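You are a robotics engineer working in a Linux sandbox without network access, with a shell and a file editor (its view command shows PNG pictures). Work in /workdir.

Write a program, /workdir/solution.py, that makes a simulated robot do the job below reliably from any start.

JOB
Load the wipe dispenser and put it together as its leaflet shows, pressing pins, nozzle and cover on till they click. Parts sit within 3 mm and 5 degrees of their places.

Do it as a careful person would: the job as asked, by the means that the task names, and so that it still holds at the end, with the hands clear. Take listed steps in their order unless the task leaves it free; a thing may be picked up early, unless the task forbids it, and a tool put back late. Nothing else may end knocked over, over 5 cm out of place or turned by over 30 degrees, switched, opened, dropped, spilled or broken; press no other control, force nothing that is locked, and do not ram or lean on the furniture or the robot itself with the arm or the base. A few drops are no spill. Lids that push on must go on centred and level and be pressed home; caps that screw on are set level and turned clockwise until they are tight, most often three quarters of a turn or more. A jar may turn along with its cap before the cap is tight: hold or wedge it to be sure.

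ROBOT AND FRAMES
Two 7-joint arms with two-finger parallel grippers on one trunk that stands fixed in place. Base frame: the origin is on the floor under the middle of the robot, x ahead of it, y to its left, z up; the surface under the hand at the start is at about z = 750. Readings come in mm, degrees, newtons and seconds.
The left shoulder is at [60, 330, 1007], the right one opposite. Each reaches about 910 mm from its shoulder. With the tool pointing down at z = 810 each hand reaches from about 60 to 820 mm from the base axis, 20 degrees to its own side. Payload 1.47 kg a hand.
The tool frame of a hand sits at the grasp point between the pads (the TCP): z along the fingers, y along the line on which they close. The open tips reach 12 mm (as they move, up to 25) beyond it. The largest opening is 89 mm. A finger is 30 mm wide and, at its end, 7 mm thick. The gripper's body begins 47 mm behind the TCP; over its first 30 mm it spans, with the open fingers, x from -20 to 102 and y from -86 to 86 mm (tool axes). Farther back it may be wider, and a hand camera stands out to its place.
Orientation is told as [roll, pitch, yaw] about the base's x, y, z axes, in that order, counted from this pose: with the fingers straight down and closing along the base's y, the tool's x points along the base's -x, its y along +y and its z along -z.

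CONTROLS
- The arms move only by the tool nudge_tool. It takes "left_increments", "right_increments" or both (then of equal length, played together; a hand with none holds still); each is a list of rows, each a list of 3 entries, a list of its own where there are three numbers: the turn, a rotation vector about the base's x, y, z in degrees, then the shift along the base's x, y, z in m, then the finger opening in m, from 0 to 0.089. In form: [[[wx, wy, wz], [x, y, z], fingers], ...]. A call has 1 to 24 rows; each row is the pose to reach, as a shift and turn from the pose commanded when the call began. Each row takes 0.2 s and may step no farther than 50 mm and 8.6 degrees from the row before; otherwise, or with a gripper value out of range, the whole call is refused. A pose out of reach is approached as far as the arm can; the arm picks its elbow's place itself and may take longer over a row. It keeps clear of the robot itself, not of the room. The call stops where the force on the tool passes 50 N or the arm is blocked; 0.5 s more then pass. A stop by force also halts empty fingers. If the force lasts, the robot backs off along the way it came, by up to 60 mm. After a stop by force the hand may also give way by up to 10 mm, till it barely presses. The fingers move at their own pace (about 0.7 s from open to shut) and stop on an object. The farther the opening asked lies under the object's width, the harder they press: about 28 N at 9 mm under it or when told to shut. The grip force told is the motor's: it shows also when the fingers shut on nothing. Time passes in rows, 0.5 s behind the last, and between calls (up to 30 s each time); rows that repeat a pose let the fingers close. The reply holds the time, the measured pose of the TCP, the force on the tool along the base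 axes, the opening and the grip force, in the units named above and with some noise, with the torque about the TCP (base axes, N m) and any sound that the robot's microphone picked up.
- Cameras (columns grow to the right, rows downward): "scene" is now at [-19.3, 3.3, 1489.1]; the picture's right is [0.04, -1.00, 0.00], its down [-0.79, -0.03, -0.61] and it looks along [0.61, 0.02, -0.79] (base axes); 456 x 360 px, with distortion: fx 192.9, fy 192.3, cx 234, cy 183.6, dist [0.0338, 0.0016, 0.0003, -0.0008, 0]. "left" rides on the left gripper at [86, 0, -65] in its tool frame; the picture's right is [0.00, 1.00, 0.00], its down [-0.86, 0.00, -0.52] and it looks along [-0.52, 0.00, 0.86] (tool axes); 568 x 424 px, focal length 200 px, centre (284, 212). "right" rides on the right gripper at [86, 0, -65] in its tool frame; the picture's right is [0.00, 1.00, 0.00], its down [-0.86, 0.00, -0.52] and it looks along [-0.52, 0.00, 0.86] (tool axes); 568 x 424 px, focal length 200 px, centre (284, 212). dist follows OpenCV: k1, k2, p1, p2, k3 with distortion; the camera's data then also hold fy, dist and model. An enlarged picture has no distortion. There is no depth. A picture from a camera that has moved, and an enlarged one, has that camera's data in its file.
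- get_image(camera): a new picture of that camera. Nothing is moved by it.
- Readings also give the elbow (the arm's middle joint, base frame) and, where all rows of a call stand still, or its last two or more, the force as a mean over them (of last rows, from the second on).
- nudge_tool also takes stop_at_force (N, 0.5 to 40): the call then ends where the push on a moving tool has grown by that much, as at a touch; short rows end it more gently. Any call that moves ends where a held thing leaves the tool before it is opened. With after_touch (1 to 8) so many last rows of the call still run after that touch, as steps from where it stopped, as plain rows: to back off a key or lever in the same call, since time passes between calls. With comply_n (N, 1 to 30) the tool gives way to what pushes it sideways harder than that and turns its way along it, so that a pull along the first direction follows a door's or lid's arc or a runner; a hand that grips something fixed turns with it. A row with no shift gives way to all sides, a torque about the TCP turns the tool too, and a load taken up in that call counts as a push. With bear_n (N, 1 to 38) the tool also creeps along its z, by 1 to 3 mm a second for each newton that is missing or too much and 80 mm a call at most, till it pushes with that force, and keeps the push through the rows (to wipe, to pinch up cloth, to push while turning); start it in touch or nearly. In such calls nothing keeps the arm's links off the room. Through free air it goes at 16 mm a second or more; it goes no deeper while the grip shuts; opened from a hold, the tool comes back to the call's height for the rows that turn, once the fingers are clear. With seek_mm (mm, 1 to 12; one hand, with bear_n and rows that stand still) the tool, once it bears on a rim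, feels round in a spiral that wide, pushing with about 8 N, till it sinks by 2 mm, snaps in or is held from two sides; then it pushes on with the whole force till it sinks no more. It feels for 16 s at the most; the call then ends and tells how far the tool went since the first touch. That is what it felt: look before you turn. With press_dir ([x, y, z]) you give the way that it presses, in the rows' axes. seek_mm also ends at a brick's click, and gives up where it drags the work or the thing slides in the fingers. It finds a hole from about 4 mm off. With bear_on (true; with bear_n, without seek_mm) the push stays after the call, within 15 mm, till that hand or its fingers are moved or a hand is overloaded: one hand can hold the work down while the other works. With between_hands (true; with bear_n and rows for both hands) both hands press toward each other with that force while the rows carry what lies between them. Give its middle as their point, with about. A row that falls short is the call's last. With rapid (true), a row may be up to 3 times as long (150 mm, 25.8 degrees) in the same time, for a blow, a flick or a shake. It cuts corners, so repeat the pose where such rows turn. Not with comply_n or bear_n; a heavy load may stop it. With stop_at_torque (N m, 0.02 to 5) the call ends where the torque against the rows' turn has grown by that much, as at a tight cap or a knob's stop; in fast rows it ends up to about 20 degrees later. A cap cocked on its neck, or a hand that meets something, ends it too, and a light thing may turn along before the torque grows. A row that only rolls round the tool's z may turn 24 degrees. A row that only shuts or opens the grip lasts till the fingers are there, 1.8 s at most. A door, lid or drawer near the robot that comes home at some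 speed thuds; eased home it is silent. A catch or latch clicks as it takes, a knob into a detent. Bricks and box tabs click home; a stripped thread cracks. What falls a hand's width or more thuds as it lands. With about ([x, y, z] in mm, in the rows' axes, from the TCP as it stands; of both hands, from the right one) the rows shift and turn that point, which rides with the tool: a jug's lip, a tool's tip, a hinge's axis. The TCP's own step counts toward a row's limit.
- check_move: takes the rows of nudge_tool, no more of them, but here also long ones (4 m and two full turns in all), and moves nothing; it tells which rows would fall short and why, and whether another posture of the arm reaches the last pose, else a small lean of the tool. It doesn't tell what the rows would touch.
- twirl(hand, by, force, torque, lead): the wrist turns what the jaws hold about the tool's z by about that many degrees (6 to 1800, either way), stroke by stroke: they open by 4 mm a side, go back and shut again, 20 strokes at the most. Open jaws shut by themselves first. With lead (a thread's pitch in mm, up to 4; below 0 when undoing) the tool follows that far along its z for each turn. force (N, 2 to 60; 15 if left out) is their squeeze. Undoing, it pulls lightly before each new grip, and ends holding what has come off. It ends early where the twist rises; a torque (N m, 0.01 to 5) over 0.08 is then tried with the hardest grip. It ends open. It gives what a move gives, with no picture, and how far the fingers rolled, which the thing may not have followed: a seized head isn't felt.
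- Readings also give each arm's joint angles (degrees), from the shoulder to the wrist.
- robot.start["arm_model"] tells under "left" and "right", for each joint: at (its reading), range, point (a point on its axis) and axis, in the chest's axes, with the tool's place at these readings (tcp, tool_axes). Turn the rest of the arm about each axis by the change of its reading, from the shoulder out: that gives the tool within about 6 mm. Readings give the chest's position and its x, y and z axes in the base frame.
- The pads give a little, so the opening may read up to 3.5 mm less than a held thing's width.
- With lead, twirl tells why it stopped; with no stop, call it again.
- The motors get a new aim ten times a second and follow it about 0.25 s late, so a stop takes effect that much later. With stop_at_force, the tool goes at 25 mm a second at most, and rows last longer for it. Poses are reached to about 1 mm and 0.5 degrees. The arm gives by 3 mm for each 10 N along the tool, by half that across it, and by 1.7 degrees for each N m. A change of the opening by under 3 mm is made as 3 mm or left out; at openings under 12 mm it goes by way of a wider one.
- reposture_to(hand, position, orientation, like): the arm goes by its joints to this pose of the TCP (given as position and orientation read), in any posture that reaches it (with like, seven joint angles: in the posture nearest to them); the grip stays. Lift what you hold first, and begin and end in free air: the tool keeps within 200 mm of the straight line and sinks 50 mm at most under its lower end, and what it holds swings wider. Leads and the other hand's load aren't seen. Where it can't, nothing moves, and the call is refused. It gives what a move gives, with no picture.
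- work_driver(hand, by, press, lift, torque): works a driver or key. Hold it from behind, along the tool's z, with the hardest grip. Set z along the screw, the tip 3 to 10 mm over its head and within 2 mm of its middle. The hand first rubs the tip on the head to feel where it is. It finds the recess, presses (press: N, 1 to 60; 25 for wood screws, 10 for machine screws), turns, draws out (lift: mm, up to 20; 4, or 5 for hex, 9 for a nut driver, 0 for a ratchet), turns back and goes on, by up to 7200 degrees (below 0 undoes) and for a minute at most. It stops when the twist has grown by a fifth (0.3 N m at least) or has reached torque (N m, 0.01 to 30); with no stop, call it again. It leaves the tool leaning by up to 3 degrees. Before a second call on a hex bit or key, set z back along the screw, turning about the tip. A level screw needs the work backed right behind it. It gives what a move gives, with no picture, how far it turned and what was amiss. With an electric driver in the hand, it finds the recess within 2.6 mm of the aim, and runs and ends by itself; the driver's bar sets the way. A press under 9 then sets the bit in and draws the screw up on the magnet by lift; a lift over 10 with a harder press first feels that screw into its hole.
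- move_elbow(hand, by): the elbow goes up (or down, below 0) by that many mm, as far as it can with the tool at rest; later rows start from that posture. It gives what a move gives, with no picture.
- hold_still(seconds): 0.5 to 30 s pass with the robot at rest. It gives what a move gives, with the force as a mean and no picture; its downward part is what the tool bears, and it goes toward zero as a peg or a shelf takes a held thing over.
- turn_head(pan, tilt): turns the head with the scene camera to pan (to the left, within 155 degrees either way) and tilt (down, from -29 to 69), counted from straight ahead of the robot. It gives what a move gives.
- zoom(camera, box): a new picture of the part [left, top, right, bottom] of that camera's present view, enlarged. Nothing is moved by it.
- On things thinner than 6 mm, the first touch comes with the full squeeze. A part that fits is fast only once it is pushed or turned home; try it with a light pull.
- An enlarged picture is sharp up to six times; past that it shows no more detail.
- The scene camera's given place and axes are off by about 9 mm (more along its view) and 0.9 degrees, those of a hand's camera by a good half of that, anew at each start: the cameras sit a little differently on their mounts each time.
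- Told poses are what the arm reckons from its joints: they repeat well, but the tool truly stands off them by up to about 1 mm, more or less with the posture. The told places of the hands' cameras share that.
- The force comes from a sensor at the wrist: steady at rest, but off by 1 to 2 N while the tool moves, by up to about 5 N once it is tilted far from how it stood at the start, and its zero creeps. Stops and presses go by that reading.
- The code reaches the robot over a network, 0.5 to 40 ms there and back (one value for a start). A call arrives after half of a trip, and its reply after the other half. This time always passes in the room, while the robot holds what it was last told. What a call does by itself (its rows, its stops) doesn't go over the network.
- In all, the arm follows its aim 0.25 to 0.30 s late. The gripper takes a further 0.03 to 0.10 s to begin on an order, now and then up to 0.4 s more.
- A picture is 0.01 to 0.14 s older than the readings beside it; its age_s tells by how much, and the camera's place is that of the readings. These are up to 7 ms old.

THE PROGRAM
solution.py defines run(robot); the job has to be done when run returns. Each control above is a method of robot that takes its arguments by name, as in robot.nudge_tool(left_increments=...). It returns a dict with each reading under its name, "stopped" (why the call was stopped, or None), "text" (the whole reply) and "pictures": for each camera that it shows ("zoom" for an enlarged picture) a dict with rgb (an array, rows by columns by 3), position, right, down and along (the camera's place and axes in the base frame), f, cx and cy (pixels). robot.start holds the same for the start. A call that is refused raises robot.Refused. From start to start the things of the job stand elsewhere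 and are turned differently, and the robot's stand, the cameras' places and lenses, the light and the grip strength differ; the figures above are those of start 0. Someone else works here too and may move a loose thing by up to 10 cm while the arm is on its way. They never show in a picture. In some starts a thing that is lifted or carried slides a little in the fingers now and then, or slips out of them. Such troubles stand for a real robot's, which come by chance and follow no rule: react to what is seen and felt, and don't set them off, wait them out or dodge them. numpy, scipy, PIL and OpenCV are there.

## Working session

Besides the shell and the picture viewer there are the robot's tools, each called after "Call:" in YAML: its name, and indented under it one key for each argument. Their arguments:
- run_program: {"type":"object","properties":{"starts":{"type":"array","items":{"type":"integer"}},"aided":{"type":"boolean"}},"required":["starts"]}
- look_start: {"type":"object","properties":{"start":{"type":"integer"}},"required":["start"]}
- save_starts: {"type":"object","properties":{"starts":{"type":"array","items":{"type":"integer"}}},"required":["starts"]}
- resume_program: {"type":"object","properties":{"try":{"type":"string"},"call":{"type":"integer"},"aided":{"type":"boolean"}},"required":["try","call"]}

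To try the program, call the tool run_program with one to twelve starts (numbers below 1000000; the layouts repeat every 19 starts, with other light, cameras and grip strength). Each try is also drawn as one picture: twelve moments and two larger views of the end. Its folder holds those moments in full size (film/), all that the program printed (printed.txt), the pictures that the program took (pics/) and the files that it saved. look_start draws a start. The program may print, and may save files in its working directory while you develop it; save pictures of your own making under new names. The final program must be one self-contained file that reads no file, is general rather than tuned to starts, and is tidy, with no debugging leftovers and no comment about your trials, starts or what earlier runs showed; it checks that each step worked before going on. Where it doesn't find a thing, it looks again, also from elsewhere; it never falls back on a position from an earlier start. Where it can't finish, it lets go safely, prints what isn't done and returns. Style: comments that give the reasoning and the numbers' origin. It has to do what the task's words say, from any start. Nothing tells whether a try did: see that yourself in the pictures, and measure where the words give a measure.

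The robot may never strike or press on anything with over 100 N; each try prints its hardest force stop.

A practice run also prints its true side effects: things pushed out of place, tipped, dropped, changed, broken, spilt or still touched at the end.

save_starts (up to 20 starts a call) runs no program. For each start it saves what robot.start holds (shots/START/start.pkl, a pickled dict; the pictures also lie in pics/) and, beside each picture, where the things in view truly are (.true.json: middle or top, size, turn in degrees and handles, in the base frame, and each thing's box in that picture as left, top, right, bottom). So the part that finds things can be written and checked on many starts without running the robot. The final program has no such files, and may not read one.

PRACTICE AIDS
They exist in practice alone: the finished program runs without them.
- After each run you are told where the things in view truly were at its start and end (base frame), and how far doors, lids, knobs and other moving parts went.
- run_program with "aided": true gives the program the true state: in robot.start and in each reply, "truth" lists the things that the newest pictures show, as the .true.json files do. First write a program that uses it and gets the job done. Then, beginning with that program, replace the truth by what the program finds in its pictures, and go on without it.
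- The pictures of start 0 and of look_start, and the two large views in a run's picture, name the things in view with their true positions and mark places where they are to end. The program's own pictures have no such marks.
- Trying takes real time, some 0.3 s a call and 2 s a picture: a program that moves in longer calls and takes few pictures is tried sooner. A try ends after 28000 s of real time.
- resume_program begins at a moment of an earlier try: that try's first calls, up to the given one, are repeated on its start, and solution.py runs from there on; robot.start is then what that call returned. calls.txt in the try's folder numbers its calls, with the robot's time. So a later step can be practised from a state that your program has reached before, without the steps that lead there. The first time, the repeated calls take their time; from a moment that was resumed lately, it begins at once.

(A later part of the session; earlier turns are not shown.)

```bash
cd /workdir && cat src/e_scene.py src/g_plan.py
```

```text
# ---------------------------------------------------------------- the scene and free ways

class Part:
    """A part of the kit. Its pose is told in the frame of its holder: the case once it is
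    set in, an arm while it is carried, and the base frame (no holder) while it lies loose."""

    def __init__(self, shape, T):
        self.shape, self.local, self.holder = shape, T, None

    @property
    def pose(self):
        if self.holder is None:
            return self.local
        return (self.holder.tool if isinstance(self.holder, Arm) else self.holder.pose) @ self.local

    def put(self, T, holder=None):
        self.holder, self.local = holder, np.eye(4)
        self.local = inverse(self.pose) @ T
        self.local[:3, :3] = Rotation.from_matrix(self.local[:3, :3]).as_matrix()  # no drift in scale

    @property
    def middle(self):
        return apply(self.pose, self.shape.middle)


def gap(points, solids, most):
    """The least distance from the points to the solids, up to `most`."""
    low, high = points.min(0) - most, points.max(0) + most
    for shape, T in solids:
        middle = apply(T, shape.middle)
        if norm(np.clip(middle, low, high) - middle) < shape.span:
            most = min(most, shape.distance(T, points).min())
    return most


AMPLE = 15.0  # a gap that needs no more care


class Scene:
    """What is known of the room, and the poses and ways that are free in it."""

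    def __init__(self, arms):
        self.arms, self.board, self.parts = arms, None, []
        self.case, self.lid = None, None  # the lid once it is on
        self.active = None  # the arm that is out; the other one waits

    def loose(self, shape=None):
        return [p for p in self.parts if p.holder is None and p is not self.case
                and p.shape is (shape or p.shape)]

    def inset(self, at):
        """How far a point lies inside the board's edges."""
        return (BOARD.size[:2] / 2 - np.abs(apply(inverse(self.board), at)[:2])).min()

    def ground(self):
        if self.board is None:
            return [(TABLE, pose((0, 0, TABLE_TOP)))]
        return [(BOARD, self.board), (TABLE, raised(self.board, -BOARD_THICKNESS))]

    def things(self, but=()):
        """The parts that are not in a hand, and the fixtures on the board."""
        solids = [(p.shape, p.pose) for p in self.parts
                  if p not in but and not isinstance(p.holder, Arm)]
        if self.board is not None:
            solids += [(RACK, self.board @ RACK_ON_BOARD), (STANDS, self.board)]
        return solids

    def assembly(self):
        return [(p.shape, p.pose) for p in self.parts if self.case in (p, p.holder)]

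    def screens(self, but=()):
        """What may hide a part. The board counts as lower, to leave the parts on it their foot."""
        return self.things(but) + [(BOARD, raised(self.board, -1.5))]

    def walls(self, arm):
        """What stands around the board, and the other arm, which is parked before this one moves."""
        other = next(a for a in self.arms if a is not arm)
        T = other.rest if other is self.active else other.tool
        solids = [(SHOULDER, pose(other.chain.shoulder)), (fingers(89), T), (PALM, T)]
        if self.board is not None:
            solids += [(LEAFLET, self.board @ LEAFLET_ON_BOARD), (CLUTTER, self.board)]
        return solids

    def room(self, arm, T, joints, opening, but=(), load=None, skim=False):
        """The free room around a hand at T, less what each of its parts should keep anyway.

        The fingers are modelled closely, and with `skim` they may come as near to the level
        ground as they like; palm and links (60 mm in radius) are known less well."""
        things, ground = self.things(but) + self.walls(arm), self.ground()
        tips = apply(T, finger_points(round(opening)))
        own = [(SHOULDER, pose(arm.chain.shoulder))]
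        gaps = [gap(tips, things + own, AMPLE), gap(tips, ground, AMPLE) * (100 if skim else 1),
                gap(apply(T, PALM_POINTS), things + own + ground, AMPLE + 4) - 4,
                gap(arm.chain.links(joints), things + ground, AMPLE + 62) - 62]
        if load is not None:
            gaps.append(gap(apply(T @ load.local, load.shape.skin), things + ground, AMPLE))
        return min(gaps)

    def room_at(self, arm, T):
        """The room for the arm as it is, with its load, at T; below 0 if T is hard to reach."""
        joints = arm.chain.solve(T)
        if arm.chain.ease(joints) < 0:
            return -1.0
        return self.room(arm, T, joints, arm.order, load=arm.held)

    def travel(self, arm, target):
        """Moves the arm to target: straight if that is short and free; else up and in as far
        as needed, across by the joints, and down. Low ways come first, as a part may slip."""
        chain, goal = arm.chain, arm.chain.solve(target)
        if goal is None:
            raise Retry(f'the {arm.side} arm cannot reach that far')

        def room(T, joints):
            return self.room(arm, T, joints, arm.order, load=arm.held)

        def leg(A, B, joints):
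            """The room on a straight line, which need not be ampler than at its ends."""
            spare = AMPLE - min(room(A, joints), room(B, joints))
            return min(room(T, joints) for T in line(A, B, 20)) + spare

        if np.abs(goal - arm.joints).max() < 30 and leg(arm.aim, target, goal) > AMPLE - 1:
            return arm.glide(target)
        best, most = None, 3.0
        for height, pull in ((110, 0), (150, 0), (190, 0), (170, 60), (220, 60), (220, 140),
                             (290, 140), (290, 220)):
            vias = []
            for T in (arm.aim, target):
                inward = (chain.shoulder - T[:3, 3]) * (1, 1, 0)
                inward *= np.clip(norm(inward) - 330, 0, pull) / norm(inward)
                vias.append(moved(T, inward + max(TABLE_TOP + height - T[2, 3], 0) * UP))
            first, last = chain.solve(vias[0], arm.joints), chain.solve(vias[1], goal)
            if min(chain.ease(first), chain.ease(last)) < -10:
                continue
            steps = np.linspace(first, last, int(np.abs(last - first).max() / 5) + 6)
            least = min(leg(arm.aim, vias[0], first), leg(vias[1], target, last),
                        *(room(chain.place(q)[0], q) for q in steps))
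            if least > most:
                best, most = (vias, last), least
            if least > AMPLE - 1:
                break
        if best is None:
            raise Retry(f'no free way for the {arm.side} arm')
        (up, over), last = best
        if norm(offset(arm.aim, up)[0]) > 1:
            arm.glide(up)
        arm.swing(over, last)
        arm.glide(target)


def settle(shape, T, way, under):
    """T slid along the unit vector `way` till the shape rests on the solids under it."""
    T = moved(T, -30 * way)
    for _ in range(12):
        T = moved(T, way * gap(apply(T, shape.skin), under, 30))
    return T


def view_pose(point, distance, yaw, tilt):
    """The tool pose from which the camera sees point 12 degrees off the tool's axis, which is
    midway between the picture's edge and the fingers. At a tilt of 12 it looks straight down."""
    T = pose(pitch=tilt, yaw=yaw) @ DOWN
    T[:3, 3] = point - apply(T, MOUNT[:3, 3] + distance * pose(pitch=-12)[:3, 2])
    return T
# ---------------------------------------------------------------- grasps and plans

class Grasp:
    """A pinch across a part; `tool` is the tool's pose in the part's frame.

    end: the middle of the fingertips, along the part's x and over its origin.
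    tilt: about the line on which they close.  twin: the hand is turned half round.
    play: how much wider than the part they stand on the way in.
    frame: the frame in which these are told, if not the part's own.
    short: how far over its seat the part has to be let go. None if it can't be set in
    with this grasp, which then only serves to lay it down anew."""

    def __init__(self, width, shut, end, tilt, frame=np.eye(4), twin=False, play=16, cost=0.0, short=None):
        self.tool = (frame @ pose((end[0], 0, end[1]), pitch=tilt) @ DOWN
                     @ pose((0, 0, -tip_reach(width)), yaw=180 * twin))
        self.frame, self.width, self.shut, self.wide = frame, width, shut, width + play
        self.short, self.final = short, short is not None
        self.cost = cost + (16 - play) / 4


@lru_cache(maxsize=None)
def grasps(shape):
    """The shape's grasps, cheapest first."""
    def upright(width, shut, low, leans, frames=(np.eye(4),), cost=0, short=0):
        """leans: pairs of a tilt, taken both ways, and how far the fingertips then move aside to
        stay in the case's cut-outs or on the part. Their lowest corner lies `low` over the origin."""
        return [Grasp(width, shut, (-aside, low + 15 * abs(np.sin(np.radians(tilt)))), tilt, frame,
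                      play=play, cost=cost + abs(tilt) / 8 + abs(aside) / 9, short=short)
                for tilt, aside in sorted({(s * t, s * a) for t, a in leans for s in (1, -1)})
                for frame in frames for play in (16, 8)]

    def edges(places, axis):
        """Frames whose z points out of a slab's edge and whose y lies along its thickness."""
        return [pose(at) @ axis @ pose(yaw=yaw) for at in places for yaw in (0, 180)]

    slight, steep = ((0, 0), (10, 5)), ((0, 0), (15, 10), (25, 10))
    # Sponge, wipes and rubber are squeezed with a few newtons only, by aiming just under their width.
    if shape is PAD or shape is REFILL:
        (length, width, height), give, low = shape.size, *((6, 2.5) if shape is PAD else (2, 4))
        found = upright(width, width - give, low, slight)
        # One that has fallen may be free only near an end, or stand on an edge.
        found += upright(width, width - give, low, (*steep, (42, 10)),
                         [pose((x, 0, 0)) for x in range(-60, 61, 15)], short=None)
        frames = (edges([(x, width / 2 - 16, height / 2) for x in (-45, 0, 45)], pose(roll=-90))
                  + edges([(length / 2 - 18, 0, height / 2)], pose(pitch=90) @ pose(yaw=90)))
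        found += upright(height, height - give, 0, steep, frames, 4, short=None)
    elif shape is PLATE:
        found = upright(24, 0, 4.5, (*slight, (20, 5)))
        found += upright(68, 0, 4.5, steep, [pose(yaw=90)], 2, short=None)  # its collar from end to end
    elif shape is WINDOW:
        found = upright(4, 0, 46, slight)
        # Lying flat, it is taken across its width with a corner of each finger, 10 mm from its top.
        # The other corners then meet the case's rim before the window is home.
        for tilt, cost in ((45, 2), (35, 2.5), (55, 3)):
            across, down = 15 * pose(yaw=tilt)[:2, 0]
            found += [Grasp(55, 0, (2.8 - across, 49 - down), -tilt, pose(yaw=90), play=play, cost=cost,
                            short=14 + 2 * down) for play in (16, 8)]
        # To lay it down anew, also from above either way, or by a side edge.
        for width, yaw in ((55, 90), (59, 0)):
            frames = [pose((0, -2, 29.5), roll=-90) @ pose(yaw=yaw + a) @ pose((x, 0, 0))
                      for a in (0, 180) for x in (0, -14, 14)]
            found += upright(width, 0, 0.4, slight, frames, short=None)
        found += upright(4, 0, 0, steep, edges([(15, 0, 29.5)], pose(pitch=90)), 3, short=None)
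    elif shape is LID:
        found = upright(48, 0, 13.5, steep, [pose(yaw=yaw) for yaw in range(0, 180, 15)])
    elif shape is NOZZLE:
        found = upright(38, 33, 9.5, steep, short=3) + upright(38, 33, 5, [(45, 3)], short=None)
    elif shape is COVER:
        found = upright(18, 0, 15.5, steep, short=3) + upright(48, 0, 3, [(45, 3)], short=None)
    else:
        # A pin lies with its x axis down, 8 mm over the ground. To go in, it is held by the head
        # with fingers that lean by 30 to 45 degrees, and so keep off both the ground and the lid.
        found = [Grasp(16, 0, end, tilt, play=play, cost=cost, short=8.5) for play in (16, 8)
                 for end, tilt, cost in (((-3.9, 16), -37, 0), ((-2.5, 17.6), -45, 1), ((-5, 15.3), -30, 0.5))]
        # Standing on its head, it is taken by the shank, at an angle that lets it be laid down.
        found += [Grasp(7.2, 0, end, tilt, twin=tilt < -135, play=play, cost=1)
                  for play in (16, 8) for end, tilt in (((5, 3), -125), ((-1, 6), -145))]
        # Lying, it can also be taken from above: across the head or from end to end. Between
        # case and rack that takes leaning fingers, and the pin near one of their corners.
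        leans = ((0, 0), (0, 10), (0, 13), (15, 4), (15, 12), (30, 7), (30, 13), (42, 8), (42, 13))
        for width, along, yaws, cost in ((16, 20.5, (0, 180), 0), (27, 13.5, (90, -90), 1),
                                         (18, 20.5, (22, -22, 158, -158), 5)):
            frames = [pose((8, 0, along), pitch=-90) @ pose(yaw=yaw) for yaw in yaws]
            found += upright(width, 0, 0.7, leans, frames, cost, short=None)
        shank = [pose((8, 0, along), pitch=-90) @ pose(yaw=yaw) for yaw in (0, 180) for along in (-0.5, -7)]
        found += upright(7.2, 0, 0.7, [(0, 0), (20, 0)], shank, 2, short=None)
    return sorted(found, key=lambda grasp: grasp.cost)


def alike(shape, T):
    """The poses in which a part looks the same as at T. A round one that leans, or lies,
    gets one with its x axis pointing downhill."""
    if shape is WINDOW and T[2, 2] < 0.9:
        return [T @ end @ pose(yaw=yaw) for end in (pose(), pose((0, 0, 59), roll=180)) for yaw in (0, 180)]
    if not shape.round:
        return [T, T @ pose(yaw=180)]
    spin = heading(-T[2, :2])
    lying = abs(T[2, 2]) < 0.4
    return [T @ pose(yaw=spin + step) for step in range(0, 1 if lying else 360, 15)]


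def topples(shape, grasp):
    """A slab that is held by its faces can't be laid flat, only stood aslant and let topple."""
    return shape in SLABS and grasp.width == shape.size.min()


def resting(shape, grasp):
    """How a part is turned when it is laid down."""
    if topples(shape, grasp):
        return pose(roll=25) @ inverse(grasp.frame)
    return {PIN: pose(pitch=90), WINDOW: pose(roll=90)}.get(shape, pose())


HOVER = 100  # from how far back along the tool a part is first looked at


class Planner:
    """Chooses among arms, grasps and the poses in which a part is alike."""

    def __init__(self, scene):
        self.scene = scene
        self.failed = []  # (arm, tool pose) pairs that came to nothing, and aren't tried again

    def best(self, arm, poses, openings, but, enough, rise, back=0):
        """Of these tool poses the one with the most room and the easiest reach: (score, pose).

        The hand must be able to come from `back` along its own axis, and to `rise` straight up.
        More room than `enough` counts no more. None if no pose is free."""
        found, most = None, -np.inf
        solved = [(arm.chain.solve(T), T) for T in poses if T[2, 2] < -0.4 and not any(
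            a is arm and max(map(norm, offset(T, F))) < 6 for a, F in self.failed)]
        for joints, T in sorted(solved, key=lambda pair: -arm.chain.ease(pair[0])):
            bonus = min(arm.chain.ease(joints), 30) / 8
            if bonus < 0 or enough + bonus <= most:
                break
            room = min(self.scene.room(arm, T, joints, opening, but, skim=True) for opening in openings)
            if room < 0.5 or min(room, enough) + bonus <= most:
                continue
            way = [raised(T, rise), T @ pose((0, 0, -back))]
            if min(arm.chain.ease(arm.chain.solve(W, joints)) for W in way) < 0:
                continue
            way += [raised(T, 25)] + [T @ pose((0, 0, -d)) for d in (12, 30, 60) if d < back]
            room = min(room, enough, *(self.scene.room(arm, W, joints, max(openings), but, skim=True)
                                       for W in way))
            if room >= 0.5 and room + bonus > most:
                found, most = (room + bonus, T), room + bonus
        return found

    def to_take(self, arm, part, grasp, T=None):
        poses = [A @ grasp.tool for A in alike(part.shape, part.pose if T is None else T)]
        return self.best(arm, poses, (grasp.wide, grasp.width), [part], 6, 60, HOVER)

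    def adjust(self, arm, part, grasp, planned):
        """The planned tool pose, moved along with a part that was measured anew; None if it isn't free."""
        T = min((A @ grasp.tool for A in alike(part.shape, part.pose)), key=lambda T: norm(offset(planned, T)[1]))
        if norm(offset(planned, T)[1]) < 20 and self.best(arm, [T], (grasp.wide, grasp.width), [part], 6, 60, 30):
            return T
        return None

    def to_put(self, arm, part, tool, width, T):
        """How to let go of a part at T; `tool` is the tool's pose in the part's frame."""
        return self.best(arm, [A @ tool for A in alike(part.shape, T)], (width, width + 8), [part], 3, 72)

    def choose(self, parts, goal, arms=None):
        """The best (part, arm, grasp, tool pose) to pick with: one that also brings the part to
        goal if there is any, else one to lay it down anew."""
        arms = arms or self.scene.arms
        puts = {}
        for direct in (True, False):
            found, most = None, -np.inf
            for grasp, arm, part in itertools.product(grasps(parts[0].shape), arms, parts):
                # The hand on the part's side of the board has the shorter way.
                cost = grasp.cost + norm((part.middle - arm.chain.shoulder)[1]) / 300
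                if (direct and not grasp.final) or 9.75 + 6.75 * direct - cost <= most:
                    continue
                if direct and (arm, grasp) not in puts:
                    puts[arm, grasp] = self.to_put(arm, part, grasp.tool, grasp.width, raised(goal, grasp.short))
                put = puts[arm, grasp] if direct else (0,)
                take = put and 9.75 + put[0] - cost > most and self.to_take(arm, part, grasp)
                if take and take[0] + put[0] - cost > most:
                    found, most = (part, arm, grasp, take[1]), take[0] + put[0] - cost
            if found:
                return found
        return None

    def to_touch(self, part, point, shift=(0, 0, 0), leans=(0,)):
        """The arm and the tool pose that put the shut fingertips on a point, free to move on by shift."""
        arms = sorted(self.scene.arms, key=lambda a: a is not self.scene.active)
        for lean, arm in itertools.product(leans, arms):
            poses = [pose(point + 10 * np.sin(np.radians(lean)) * UP, yaw=side) @ pose(pitch=lean)
                     @ pose(yaw=yaw) @ DOWN @ pose((0, 0, -tip_reach(0)))
                     for side in range(0, 360, 45 if lean else 360) for yaw in range(0, 360, 30 if lean else 20)]
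            while found := self.best(arm, poses, (0,), [part], 6, 60):
                if all(self.best(arm, [moved(found[1], np.multiply(k, shift))], (0,), [part], 1, 60)
                       for k in (1, 0.5)):
                    return arm, found[1]
                poses = [T for T in poses if T is not found[1]]
        return None

    def to_drag(self, part):
        """How to draw a part by its top into the open and toward the robot: (arm, tool pose, shift), or None."""
        scene, shape = self.scene, part.shape
        others = scene.things([part])
        # If need be, it may push other loose parts aside, but no pin, which would roll away.
        firm = scene.things([part] + [p for p in scene.loose() if p.shape is not PIN])
        firm.append((LEAFLET, scene.board @ LEAFLET_ON_BOARD))

        def space(shift, solids=firm):
            return gap(apply(moved(part.pose, shift), shape.skin), solids, 50)

        def worth(shift):
            """It is enough if one end gets free. Past x = 600 the arms reach down only in few ways."""
            ends = apply(moved(part.pose, shift), shape.middle + np.outer((-0.4, 0.4), (shape.size[0], 0, 0)))
            return (max(gap(end[None], others, 80) for end in ends) + min(scene.inset(part.middle + shift), 40)
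                    + 3 * min(space(shift, others), 0) - norm(shift) / 8 - max(part.middle[0] + shift[0] - 600, 0) / 2)

        # On its way it may graze something by 3 mm: it then turns about the fingertips.
        shifts = [pose(yaw=yaw)[:3, 0] * way for yaw in range(0, 360, 10) for way in (35, 70, 110, 150)]
        shifts = [shift for shift in shifts if scene.inset(part.middle + shift) > 20 and space(shift) > 0
                  and all(space(k * shift) > min(space(0 * UP), 0) - 3 for k in np.linspace(0.1, 0.9, 9))]
        for shift in sorted(shifts, key=worth, reverse=True)[:12]:
            # The lid's middle is open.
            for along in ((0, 40, -40) if shape.span > 60 else (0,))[shape is LID:]:
                point = apply(part.pose, shape.middle + (along, 0, 0))
                point[2] += 100 * (1 - shape.crossing(part.pose, point + 100 * UP, point[None], 0.1)[0])
                if touch := self.to_touch(part, point, shift, (0, 15, 30)):
                    return (*touch, shift)
        return None

    def stopover(self, arm, part, grasp, goal):
        """A tool pose at which to lay the held part on the board, so that it can be taken to goal
        from there; failing that, any free one."""
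        scene, shape, tool, width = self.scene, part.shape, inverse(part.local), grasp.width
        rest = resting(shape, grasp)
        if shape is PIN:  # spun so that the fingers stand level on either side
            tool = pose(yaw=-heading(tool[:2, 2])) @ tool
        finals = [g for g in grasps(shape) if g.final and g.wide == g.width + 16][:6]
        finals = [(a, g) for a in scene.arms for g in finals
                  if self.to_put(a, part, g.tool, g.width, raised(goal, g.short))]
        things, margin = scene.things(), shape.span + 15
        places = grid(np.arange(-240, 241, 40), np.linspace(margin - 160, 160 - margin, 7)).reshape(-1, 3)
        places = sorted(apply(scene.board, places), key=lambda at: (  # roomy ones first, then near ones
            -gap(at[None] + 8 * UP, things, margin + 20), norm((at - part.middle)[:2])))
        spare = None
        for at in places[:14]:
            for yaw in range(0, 360, 360 if shape.round and shape is not PIN else 30):
                T = pose(yaw=yaw) @ rest
                T = settle(shape, moved(T, at + 50 * UP - apply(T, shape.middle)), -UP, scene.ground())
                if gap(apply(T, shape.skin), things, AMPLE) < AMPLE:
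                    continue
                # Fingers that reach under the part keep it that much off the ground.
                lowest = min(apply(T @ tool, finger_points(round(w)))[:, 2].min() for w in (width, width + 8))
                put = self.to_put(arm, part, tool, width, raised(T, max(at[2] + 0.3 - lowest, 0)))
                if put and (topples(shape, grasp)
                            or any((self.to_take(a, part, g, T) or (0,))[0] > 7 for a, g in finals)):
                    return put[1]
                spare = put[1] if put and spare is None else spare
        if spare is None:
            raise Retry(f'there is no place to lay the {shape.name} down')
        return spare


# The leaflet's order, with each part's seat in the case's frame. Pad, refills and plate
# stack on the floor; the lid's ribs reach 6 mm, pins 16 mm and the nozzle's plug 8 mm down.
STEPS = [(PAD, pose((0, 0, CASE_FLOOR))), (REFILL, pose((0, 0, CASE_FLOOR + 10))),
         (REFILL, pose((0, 0, CASE_FLOOR + 26))), (PLATE, pose((0, 0, CASE_FLOOR + 42))),
         (WINDOW, pose((0, GROOVE, CASE_FLOOR))), (WINDOW, pose((0, -GROOVE, CASE_FLOOR))),
         (LID, pose((0, 0, CASE_TOP - 6))), *[(PIN, pose((*hole, LID_TOP - 16))) for hole in HOLES],
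         (NOZZLE, pose((0, 0, COLLAR_TOP - 8))), (COVER, pose((0, 0, COLLAR_TOP)))]
STANDING = {PIN: 11.5, NOZZLE: 4.5, COVER: 6}  # the parts that click, and how high they stand till then
```

```bash
cd /workdir && cat src/h_eyes.py src/f_find.py
```

```text
# ---------------------------------------------------------------- looking around

def around(shape, T, margin):
    """The corners of a box round the shape, `margin` mm wider on each side."""
    corners = np.array(list(itertools.product((-1, 1), repeat=3)))
    return apply(T, shape.middle + corners * (shape.size / 2 + margin))


class Eyes:
    """Takes the hand cameras where they are needed, and keeps the scene up to date."""

    def __init__(self, scene):
        self.scene = scene
        self.sighting = None  # the first shot of the case, and its pose in that camera's frame
        self.doubts = []  # (shape, point): where a part was lost sight of
        self.hints = []  # (support, shape, point): where one showed, but in no usual pose
        self.rounds = 0  # surveys that left something missing

    def go(self, arm, T):
        """Moves an arm to T. Only one is out at a time."""
        scene = self.scene
        if scene.active not in (None, arm):
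            scene.travel(scene.active, scene.active.rest)
        scene.active = arm
        scene.travel(arm, T)

    def view(self, arm, point, distance, yaws, tilts):
        """Aims the camera at a point, from the first free one of these sides. False if none is."""
        side = np.sign(arm.chain.shoulder[1])
        for tilt, yaw in itertools.product(tilts, yaws):
            T = view_pose(point, distance, side * yaw, tilt)
            if self.scene.room_at(arm, T) > 10:
                self.go(arm, T)
                return True
        return False

    def overlook(self, point, distance, yaw, tilts=(12, -5, 28, -22, 40)):
        """A shot of the surroundings of a point from above, by the nearer free hand, or None."""
        for arm in sorted(self.scene.arms, key=lambda a: (bool(a.held), norm(a.chain.shoulder - point))):
            if self.view(arm, point, distance, yaw + np.array([0, 20, 50, 80, 130]), tilts):
                return arm.look(point + 0.6 * distance * grid((-1, 1), (-1, 1)).reshape(-1, 3))
        return None

    def fit_case(self, shot, T, turns=(0,)):
        """Fits the case in a shot of a camera that may sit up to 18 mm off along its view."""
        sight = shot.camera[:3, 3] - apply(T, CASE.middle)
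        best = (T, 0.0)
        for turn, depth in itertools.product(turns, (0, -6, 6, -12, 12, -18, 18)):
            guess = moved(T, depth * sight / norm(sight), turn * UP)
            best = max(best, fit(CASE, guess, [shot], (30, 30, 30, 1, 1, 8), shift=22, reach=4),
                       key=lambda result: result[1])
            if best[1] > 0.9:
                break
        mark(shot, CASE, *best)  #DEV
        return best

    def find_case(self):
        """Looks for the empty case from high above. The board lies under its first place."""
        scene, arm = self.scene, self.scene.arms[0]
        for x, y, yaw in ((480, 30, 25), (560, 100, 90), (480, -100, 150)):
            below = pose((x, y, TABLE_TOP + BOARD_THICKNESS), yaw=-90)
            if not self.view(arm, below[:3, 3], 470, (yaw, yaw + 20), (12, -5, 28)):
                continue
            for at, yaw in spots(arm.look(), CASE, below, level(1000, 600)):
                T = pose((*at[:2], below[2, 3]), yaw=yaw)
                shot = arm.look(around(CASE, T, 35))
                T, share = self.fit_case(shot, T, (0, -10, 10))
                if share > 0.7:
                    # The case looks the same from both ends; its y is taken to point forward.
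                    T = T if T[0, 1] > 0 else T @ pose(yaw=180)
                    scene.case = Part(CASE, levelled(T, below[2, 3]))
                    scene.parts = [scene.case]
                    if self.sighting is None:
                        self.sighting = (shot, inverse(shot.camera) @ T)
                        scene.board = scene.case.pose @ inverse(CASE_ON_BOARD)
                    return
        raise Retry('the case is not to be seen')

    def calibrate(self, arm):
        """The cameras sit some millimetres off their told places, more than the fits allow.
        Six slanting views of the case from all round show by how much."""
        views, case = [], self.scene.case
        for yaw, tilts in ((25, (-25, -12, 35)), (70, (-22, 35, -10)), (110, (25, 12, -10)),
                           (150, (-22, 40, 28)), (195, (40, 28, -10)), (235, (-22, 35, 12))):
            if self.view(arm, case.middle, 240, (yaw,), tilts):
                shot = arm.look(around(CASE, case.pose, 22))
                T, share = self.fit_case(shot, case.pose)
                if share > 0.7:
                    views.append((shot, T))
        if len(views) >= 4:
            T, scatter = calibrate(arm, views)
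            log('calibrated', arm.side, len(views), T, scatter, inverse(MOUNT) @ arm.mount)  #DEV
            if scatter < 0.5:
                return T
        arm.mount = MOUNT
        raise Retry(f'the {arm.side} camera does not see the case clearly')

    def prepare(self):
        scene = self.scene
        for arm in scene.arms:
            scene.travel(arm, arm.rest)
        self.find_case()
        left, right = (self.calibrate(arm) for arm in scene.arms)
        if norm(offset(left, right)[0]) > 5:
            raise Retry('the case was moved')
        scene.case.put(moved(left, *np.divide(offset(left, right), 2)))
        shot, seen = self.sighting
        first = levelled(shot.camera @ seen, scene.case.pose[2, 3])
        stayed = norm(offset(first, scene.case.pose)[0]) < 6
        log('first sighting', first, stayed)  #DEV
        scene.board = (scene.case.pose if stayed else first) @ inverse(CASE_ON_BOARD)

    def top_shot(self, arm):
        top = self.scene.lid or self.scene.case
        return arm.look(around(top.shape, top.pose, 8), [(arm.held.shape, arm.held.pose)] if arm.held else [])

    def track(self, shots, shift=5):
        """Measures anew where the case stands: by its rim or, once that is on, by the lid."""
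        scene = self.scene
        top = scene.lid or scene.case
        seat = inverse(scene.case.pose) @ top.pose
        T, share = fit(top.shape, levelled(scene.case.pose, scene.board[2, 3]) @ seat, shots,
                       (5, 5, 1.5, 0.2, 0.2, 3), scene.things([top, scene.case]), shift=shift)
        for shot in shots: mark(shot, top.shape, T, share)  #DEV
        log('track', T @ inverse(seat), share, len(shots))  #DEV
        if share > 0.6:
            scene.case.put(T @ inverse(seat))
        return share > 0.6

    def retrieve_case(self):
        """Finds the case after it has been moved."""
        scene = self.scene
        top, last = scene.lid or scene.case, scene.case.pose
        frame = raised(scene.board, top.pose[2, 3] - last[2, 3])
        for yaw in (25, 110, 200):
            shot = self.overlook(top.middle, 330, yaw)
            for at, turn in spots(shot, top.shape, frame, level(900, 400)) if shot else ():
                turn += 180 * (angle(pose(yaw=turn)[:3, 0], last[:3, 0]) > 90)
                for doubt in (0, -7, 7):
                    scene.case.put(pose((*at[:2], last[2, 3]), yaw=turn + doubt))
                    if self.track([shot], 20) and self.track([self.top_shot(shot.arm)]):
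                        return
            scene.case.put(last)
        raise Retry('the case is not to be seen')

    def doubt(self, part, radius=0.0):
        """Forgets a part and the loose ones round it; the next survey begins there."""
        self.doubts.append((part.shape, part.middle))
        gone = [part] + [p for p in self.scene.loose() if norm(p.middle - part.middle) < radius]
        self.scene.parts = [p for p in self.scene.parts if p not in gone]

    def survey(self, wanted, step):
        """Looks on till the loose parts are all known: `wanted` lists their shapes.
        step: the shape and seat of the part that is next to go in."""
        scene = self.scene
        doubts, self.doubts, self.hints = self.doubts, [], []
        for shape, point in doubts:
            self.scan(wanted, (*apply(inverse(scene.board), point)[:2], 280, 25), step)
            self.hunt(wanted, shape, point)
        places = [(200, -20, 370, 25), (-200, -20, 370, 25), (0, -110, 300, 90), (0, 130, 300, 200),
                  *[(x, y, 270, 120) for x in (310, 130, -130, -310) for y in (-110, 90)]]
        if scene.active is scene.arms[0]:
            places[:2] = places[1::-1]
        for place in places:
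            self.scan(wanted, place)
        for _, shape, point in sorted(self.hints, key=lambda hint: -hint[0])[:3]:
            self.hunt(wanted, shape, point)
        if self.missing(wanted) and step[0] in self.missing(wanted) and self.rounds:
            self.hunt(wanted, step[0], scene.case.middle)
        self.rounds += bool(self.missing(wanted))

    def missing(self, wanted):
        """The plate comes first: in part or as a whole it can pass for a window or a refill."""
        shapes = [s for s in dict.fromkeys(wanted) if len(self.scene.loose(s)) < wanted.count(s)]
        return sorted(shapes, key=lambda s: (s is not PLATE, -s.span))

    def register(self, shape, T):
        scene = self.scene
        if gap(apply(T, [shape.middle]), [(p.shape, p.pose) for p in scene.parts], 5) > 1.5:
            scene.parts.append(Part(shape, T))
            log('found', shape.name, T)  #DEV

    def scan(self, wanted, place, step=(None, None)):
        """Seeks the missing parts in their usual poses, from over a place (x, y, distance, yaw)."""
        if not self.missing(wanted):
            return
        x, y, distance, yaw = place
        # Other sides give other glare and show what stood hidden.
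        shot = self.overlook(apply(self.scene.board, (x, y, 0)), distance, (yaw + 70 * self.rounds) % 210)
        for shape in self.missing(wanted) if shot else ():
            found = self.in_seats(shot, shape, step[1] if shape is step[0] else None)
            if shape is not WINDOW or PLATE not in self.missing(wanted):
                found = itertools.chain(found, self.on_ground(shot, shape))
            for T in found:
                self.register(shape, T)
                if shape not in self.missing(wanted):
                    break

    def in_case(self, arm, shape, T, but=()):
        """The pose and support of a part that is to stand in the case at about T."""
        model, others, lean = (WINDOW_TOP, (), 0.5) if shape is WINDOW else (shape, self.scene.things(but), 3)
        shot = arm.look(around(model, T, 12))
        T, share = fit(model, T, [shot], (2, 2, 2, lean, lean, 3), others, shift=4)
        mark(shot, model, T, share)  #DEV
        log('in case', inverse(self.scene.case.pose) @ T, share)  #DEV
        return T, share

    def in_seats(self, shot, shape, seat):
        """The poses of windows in their holder, and of a part that has fallen into its seat."""
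        scene = self.scene
        for slot in WINDOWS_ON_BOARD * (shape is WINDOW):
            T = scene.board @ slot
            if shot.inside(shot.project(around(shape, T, 0))[0]).all():
                close = shot.arm.look(around(shape, T, 12))
                T, share = fit(shape, T, [close], SLOTTED, scene.things(), shift=5, axes=T[:3, :3])
                mark(close, shape, T, share)  #DEV
                log('slot', T, share)  #DEV
                if share > 0.7:
                    yield T
        if seat is not None:
            T = scene.case.pose @ raised(seat, STANDING.get(shape, 0))
            if shot.inside(shot.project(around(shape, T, 0))[0]).all():
                T, share = self.in_case(shot.arm, shape, T)
                if share > 0.7:
                    yield T

    def on_ground(self, shot, shape):
        """The poses of parts that lie on the board, on the table or over the edge between them."""
        scene = self.scene
        known = [(p.shape, p.pose) for p in scene.parts] + [(LEAFLET, scene.board @ LEAFLET_ON_BOARD)]
        for at, yaw in spots(shot, shape, scene.board, GROUND, known):
            T, share = locate(scene, shape, shot, at, yaw, scene.screens())
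            mark(shot, shape, T, share)  #DEV
            if 0.4 < share < 0.9:  # an enlarged picture settles the doubt
                close = shot.arm.look(around(shape, T, 15))
                T, share = locate(scene, shape, close, at, heading(T[:3, 0]), scene.screens())
                mark(close, shape, T, share)  #DEV
            log('spot', shape.name, T, share)  #DEV
            if share > (0.7 if self.rounds else 0.8):
                yield T
            else:
                self.hints.append((share, shape, at))

    def hunt(self, wanted, shape, point):
        """Seeks a missing part in any pose near a point: from above, and slanting from two sides."""
        if shape not in self.missing(wanted):
            return
        point = np.array([*point[:2], self.scene.board[2, 3] + 35])
        shots = [self.overlook(point, 250, (yaw + 70 * self.rounds) % 210, tilts)
                 for yaw, tilts in ((25, (-14, 38, -5)), (115, (-14, 38, 28)), (115, (12, 28, -5)))]
        shots = [shot for shot in shots if shot]
        T, share = discover(self.scene, shape, shots, point) if len(shots) > 1 else (None, 0.0)
        log('hunt', shape.name, point, T, share, len(shots))  #DEV
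        hunted(self.scene, shape, shots, point, T, share)  #DEV
        if share > 0.7:
            self.register(shape, T)
# ---------------------------------------------------------------- finding parts

CELL = 2.0  # mm, of the map onto which pictures are laid


def grid(x, y):
    return np.stack(np.meshgrid(x, y, [0.0]), -1)[:, :, 0]


MAP = grid(np.arange(-500, 500, CELL), np.arange(-300, 300, CELL))


def level(length, width, beyond=np.nan):
    """Heights over the map: 0 in a rectangle round its middle. Where they are NaN, nothing is sought."""
    return np.where((np.abs(MAP[..., :2]) < (length / 2, width / 2)).all(-1), 0, beyond)


GROUND = level(*BOARD.size[:2], -BOARD_THICKNESS) + level(1000, BOARD.size[1] + 2 * TABLE_FRONT + 16)
# The faces by which a part is spotted from above: length, width, corner radius, height, the
# range of its log brightness over the wood's, and the least score. The steel plate mirrors:
# either it is bright, or it looks like the wood and its collar is dark.
FACES = {CASE: [(168, 84, 10, 55, -1.2, 1, 0.25)], LID: [(168, 84, 10, 12, 0, 2, 0.65)],
         REFILL: [(124, 56, 1, 16, 0.1, 2, 0.7)], PAD: [(127, 57, 1, 16, -1, 1, 0.7)],
         PLATE: [(124, 56, 6, 3, -1, 2, 0.55), (68, 24, 12, 12, -3, -0.35, 0.5)],
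         COVER: [(48, 48, 24, 12, -0.55, 1, 0.6)], NOZZLE: [(38, 38, 19, 10, -1.5, 1, 0.45)],
         PIN: [(16, 16, 8, 8, -3, -0.15, 0.3)], WINDOW: [(58, 56, 1, 4, -0.5, 1, 0.5)]}


@lru_cache(maxsize=None)
def stencil(length, width, radius, yaw):
    """A filter that gives the mean over a face less half the mean over a band round it."""
    cells = int((np.hypot(length, width) / 2 + 8) / CELL)
    side = np.arange(-cells, cells + 1) * CELL
    d = Block(length, width, -99, 99, radius).distance(apply(pose(yaw=-yaw), grid(side, side)))
    face, band = d < 0, (d > 2) & (d < 8)
    return (face / face.sum() - 0.5 * band / band.sum()).astype(np.float32)


def tinted(colour, shape, behind):
    """Where colours are those of the shape rather than of what lies behind it.

    Glare and blur draw a tint toward the latter, so only nearness to that counts against it."""
    off, off_behind = (np.linalg.norm(colour[..., :2] - c, axis=-1) for c in (shape.tint, behind))
    return (off < 0.2 + 0.45 * norm(shape.tint)) & (off < 1.2 * off_behind)


def spots(shot, shape, frame, floor, known=()):
    """Places and headings, best first, where the shape's colour fills a face of its size.

    Searched is the floor, which is told in `frame`, except where known things show."""
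    for length, width, radius, height, dark, bright, least in FACES[shape]:
        points = apply(frame, MAP + (height + np.nan_to_num(floor))[..., None] * UP)
        uv = shot.project(points)[0]
        seen = shot.inside(uv) & np.isfinite(floor)
        if not (seen & (floor == 0)).any():
            return
        colour = pick_pixels(shot.colours, uv)
        wood = np.median(colour[seen & (floor == 0)], 0)
        light = (colour[..., 2] - wood[2]) / SHADE
        mask = seen & tinted(colour, shape, wood[:2]) & (light > dark) & (light < bright)
        for other, T in [*shot.screens, *known]:
            mask[mask] = np.isinf(other.crossing(T, shot.camera[:3, 3], points[mask], 2.0))
        yaws = range(0, 180, 6) if length > width else [0]
        scores = np.array([cv2.filter2D(mask.astype(np.float32), -1, stencil(length, width, radius, yaw),
                                        borderType=cv2.BORDER_CONSTANT) for yaw in yaws])
        best, turn = scores.max(0), np.take(yaws, scores.argmax(0))
        for _ in range(8):
            cell = np.unravel_index(best.argmax(), best.shape)
            if best[cell] < least:
                break
            yield points[cell], heading(frame[:3, 0]) + turn[cell]
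            best[np.linalg.norm(MAP - MAP[cell], axis=-1) < max(width, length / 2)] = 0


LEVEL = (30, 30, 0.5, 0.3, 0.3, 30)  # the slack of a thing that lies flat at a known height
TIPPED = (30, 30, 1.5, 15, 15, 30)
ASKEW = (30, 30, 10, 20, 20, 30)  # of one that has come to lie on other things
SLOTTED = (10, 10, 0.5, 5, 2, 3)  # of a window in its holder, in its own axes


def locate(scene, shape, shot, at, yaw, others):
    """The best fitting of the ways in which a part may lie on the ground where the shot shows `at`.

    Returns its pose and the support. The rarer ways have to fit better by their handicap."""
    sight = at - shot.camera[:3, 3]
    sight /= norm(sight)
    local = apply(inverse(scene.board), at)
    grounds = [scene.ground() + [(STANDS, scene.board)] * (shape is PAD)]
    if scene.inset(at) < 25 and shape.span < 45:  # it may lie low behind the board's edge
        grounds.append(scene.ground()[1:])
    if shape is PIN:  # it lies on its head's side, is tipped by 17 degrees onto its tip, or stands on its head
        ways = [(pose(pitch=pitch, yaw=a), LEVEL, handicap)
                for pitch, handicap in ((90, 0), (73, 0.04)) for a in range(0, 360, 30)]
        ways.append((pose(pitch=180), LEVEL, 0.05))
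    else:
        flat = [pose(roll=90, yaw=yaw + a) for a in (0, 90)] if shape is WINDOW else [pose(yaw=yaw)]
        ways = [(moved(A, turn=a * UP), LEVEL, 0) for A in flat for a in ((0,) if shape.round else (0, -4, 4))]
        for axis in np.flatnonzero(np.abs(local[:2]) > BOARD.size[:2] / 2 - 0.6 * shape.span):
            hinge = np.cross(UP, scene.board[:3, axis]) * np.sign(local[axis])  # the board's edge
            ways += [(moved(A, turn=tip * hinge), TIPPED, 0.05) for A in flat for tip in (8, 22, 36)]
    results = [(pose(at), 0.0)]
    for (A, slack, handicap), under in itertools.product(ways, grounds):
        T = moved(A, at - apply(A, shape.middle + 6 * (shape is PIN) * UP))
        T, share = fit(shape, settle(shape, T, sight, under), [shot], slack, others, shift=5 + shape.span / 8)
        if slack is TIPPED:
            T, share = fit(shape, settle(shape, T, sight, under), [shot], slack, others)
        # It can't be inside the board, or in the air before the table.
        if (gap(apply(T, shape.skin), scene.ground(), 0) > -3.5
                and apply(inverse(scene.board) @ T, shape.middle)[1] > -BOARD.size[1] / 2 - TABLE_FRONT - 3):
            results.append((T, share - handicap))
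    return max(results, key=lambda result: result[1])


class Evidence:
    """What a shot tells, on a coarse grid, about a shape whose pose is unknown."""

    STRIDE = 3

    def __init__(self, shot, shape, solids):
        self.shot, camera = shot, shot.camera
        uv = grid(*(np.arange(self.STRIDE / 2, n, self.STRIDE) for n in PICTURE))[..., :2]
        rays = np.dstack([(uv - shot.centre) / shot.f, np.ones(uv.shape[:2])]).reshape(-1, 3)
        solids = [*shot.screens, *solids]
        depths = np.array([s.crossing(T, camera[:3, 3], apply(camera, rays), 0) for s, T in solids])
        nearest, self.depth = depths.argmin(0), depths.min(0).reshape(uv.shape[:2])
        colour = pick_pixels(shot.colours, uv).reshape(-1, 3)
        wood = np.median(colour[np.array([s in (BOARD, TABLE) for s, _ in solids])[nearest], :2], 0)
        behind = np.array([s.tint or wood for s, _ in solids])[nearest]
        # Before a thing of the same colour, the shape's colour proves next to nothing.
        proof = np.where(np.linalg.norm(behind - shape.tint, axis=1) < 0.15, 0.15, 1)
        self.gain = np.where(tinted(colour, shape, behind), proof, -1).reshape(uv.shape[:2])

    def at(self, points):
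        """1 for points that show in the shape's colour, -1 in another, 0 for hidden ones."""
        uv, depth = self.shot.project(points)
        column, row = np.moveaxis(np.clip(uv, 0, PICTURE - 3).astype(int) // self.STRIDE, -1, 0)
        return self.gain[row, column] * (self.shot.inside(uv) & (depth < self.depth[row, column] + 1))


def swarm(shape, shots, solids, centre):
    """Poses, best first, in which the shape covers most of what has its colour in all the shots.

    Searched is every turn and every place within 150 mm of centre and 110 mm over the table.
    The best of many random poses each climb on by random steps that get smaller."""
    views, dice = [Evidence(shot, shape, solids) for shot in shots], np.random.default_rng(0)
    points, normals = shape.surface[0] - shape.middle, shape.surface[1]

    def score(middles, turns):
        world, total = middles[:, None] + points @ turns.swapaxes(1, 2), 0
        for view in views:
            sight = view.shot.camera[:3, 3] - middles
            # Each point counts by the size at which its patch of the surface shows.
            sight = np.einsum('ij,ijk->ik', sight / np.linalg.norm(sight, axis=1, keepdims=True) ** 3, turns)
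            total = total + (view.at(world) * np.maximum(sight @ normals.T, 0)).sum(1)
        return total

    middles = (*centre[:2], TABLE_TOP) + dice.uniform((-150, -150, 0), (150, 150, 110), (300000, 3))
    middles = middles[np.argsort(-sum(view.at(middles) for view in views))[:int(60 * shape.span)]]
    turns = Rotation.from_quat(dice.normal(size=(len(middles), 4))).as_matrix()
    best = np.argsort(-score(middles, turns))[:60]
    middles, turns = middles[best], turns[best]
    for size in np.geomspace(0.3, 0.02, 16):  # of the span, and in radians
        steps = dice.normal(0, size, (len(middles), 30, 6)) * (dice.random((len(middles), 30, 6)) < 0.6)
        steps[:, 0] = 0
        middles = (middles[:, None] + 0.7 * shape.span * steps[..., :3]).reshape(-1, 3)
        turns = Rotation.from_rotvec(steps[..., 3:].reshape(-1, 3)).as_matrix() @ np.repeat(turns, 30, 0)
        scores = score(middles, turns).reshape(-1, 30)
        order = np.argsort(-scores.max(1))[:max(len(scores) - 3, 20)]
        best = 30 * order + scores.argmax(1)[order]
        middles, turns = middles[best], turns[best]
    for middle, turn in zip(middles, turns):
        T = np.eye(4)
        T[:3] = np.column_stack([turn, middle - turn @ shape.middle])
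        yield T


def discover(scene, shape, shots, centre):
    """The pose of a part that may lie anyhow near centre, from shots of several sides, and its support."""
    others = scene.screens()
    solids = scene.things() + scene.ground() + [(LEAFLET, scene.board @ LEAFLET_ON_BOARD)]
    best = (None, 0.0)
    for T in swarm(shape, shots, solids + [(BEYOND, scene.board)], centre):
        T = fit(shape, T, shots, ASKEW, others, 2 + shape.span / 15)[0]
        share = np.median([support(shape, T, shot, others, 1.0) or 0.0 for shot in shots])
        if share > best[1] and -3.5 < gap(apply(T, shape.skin), solids, 9) < 5:  # it rests on something
            best = (T, share)
        if best[1] > 0.92:
            break
    T = best[0]
    if shape in SLABS and T is not None and T[2, 2] < 0:  # both its sides are alike
        best = (T @ pose(shape.middle * 2, roll=180), best[1])
    return best
```

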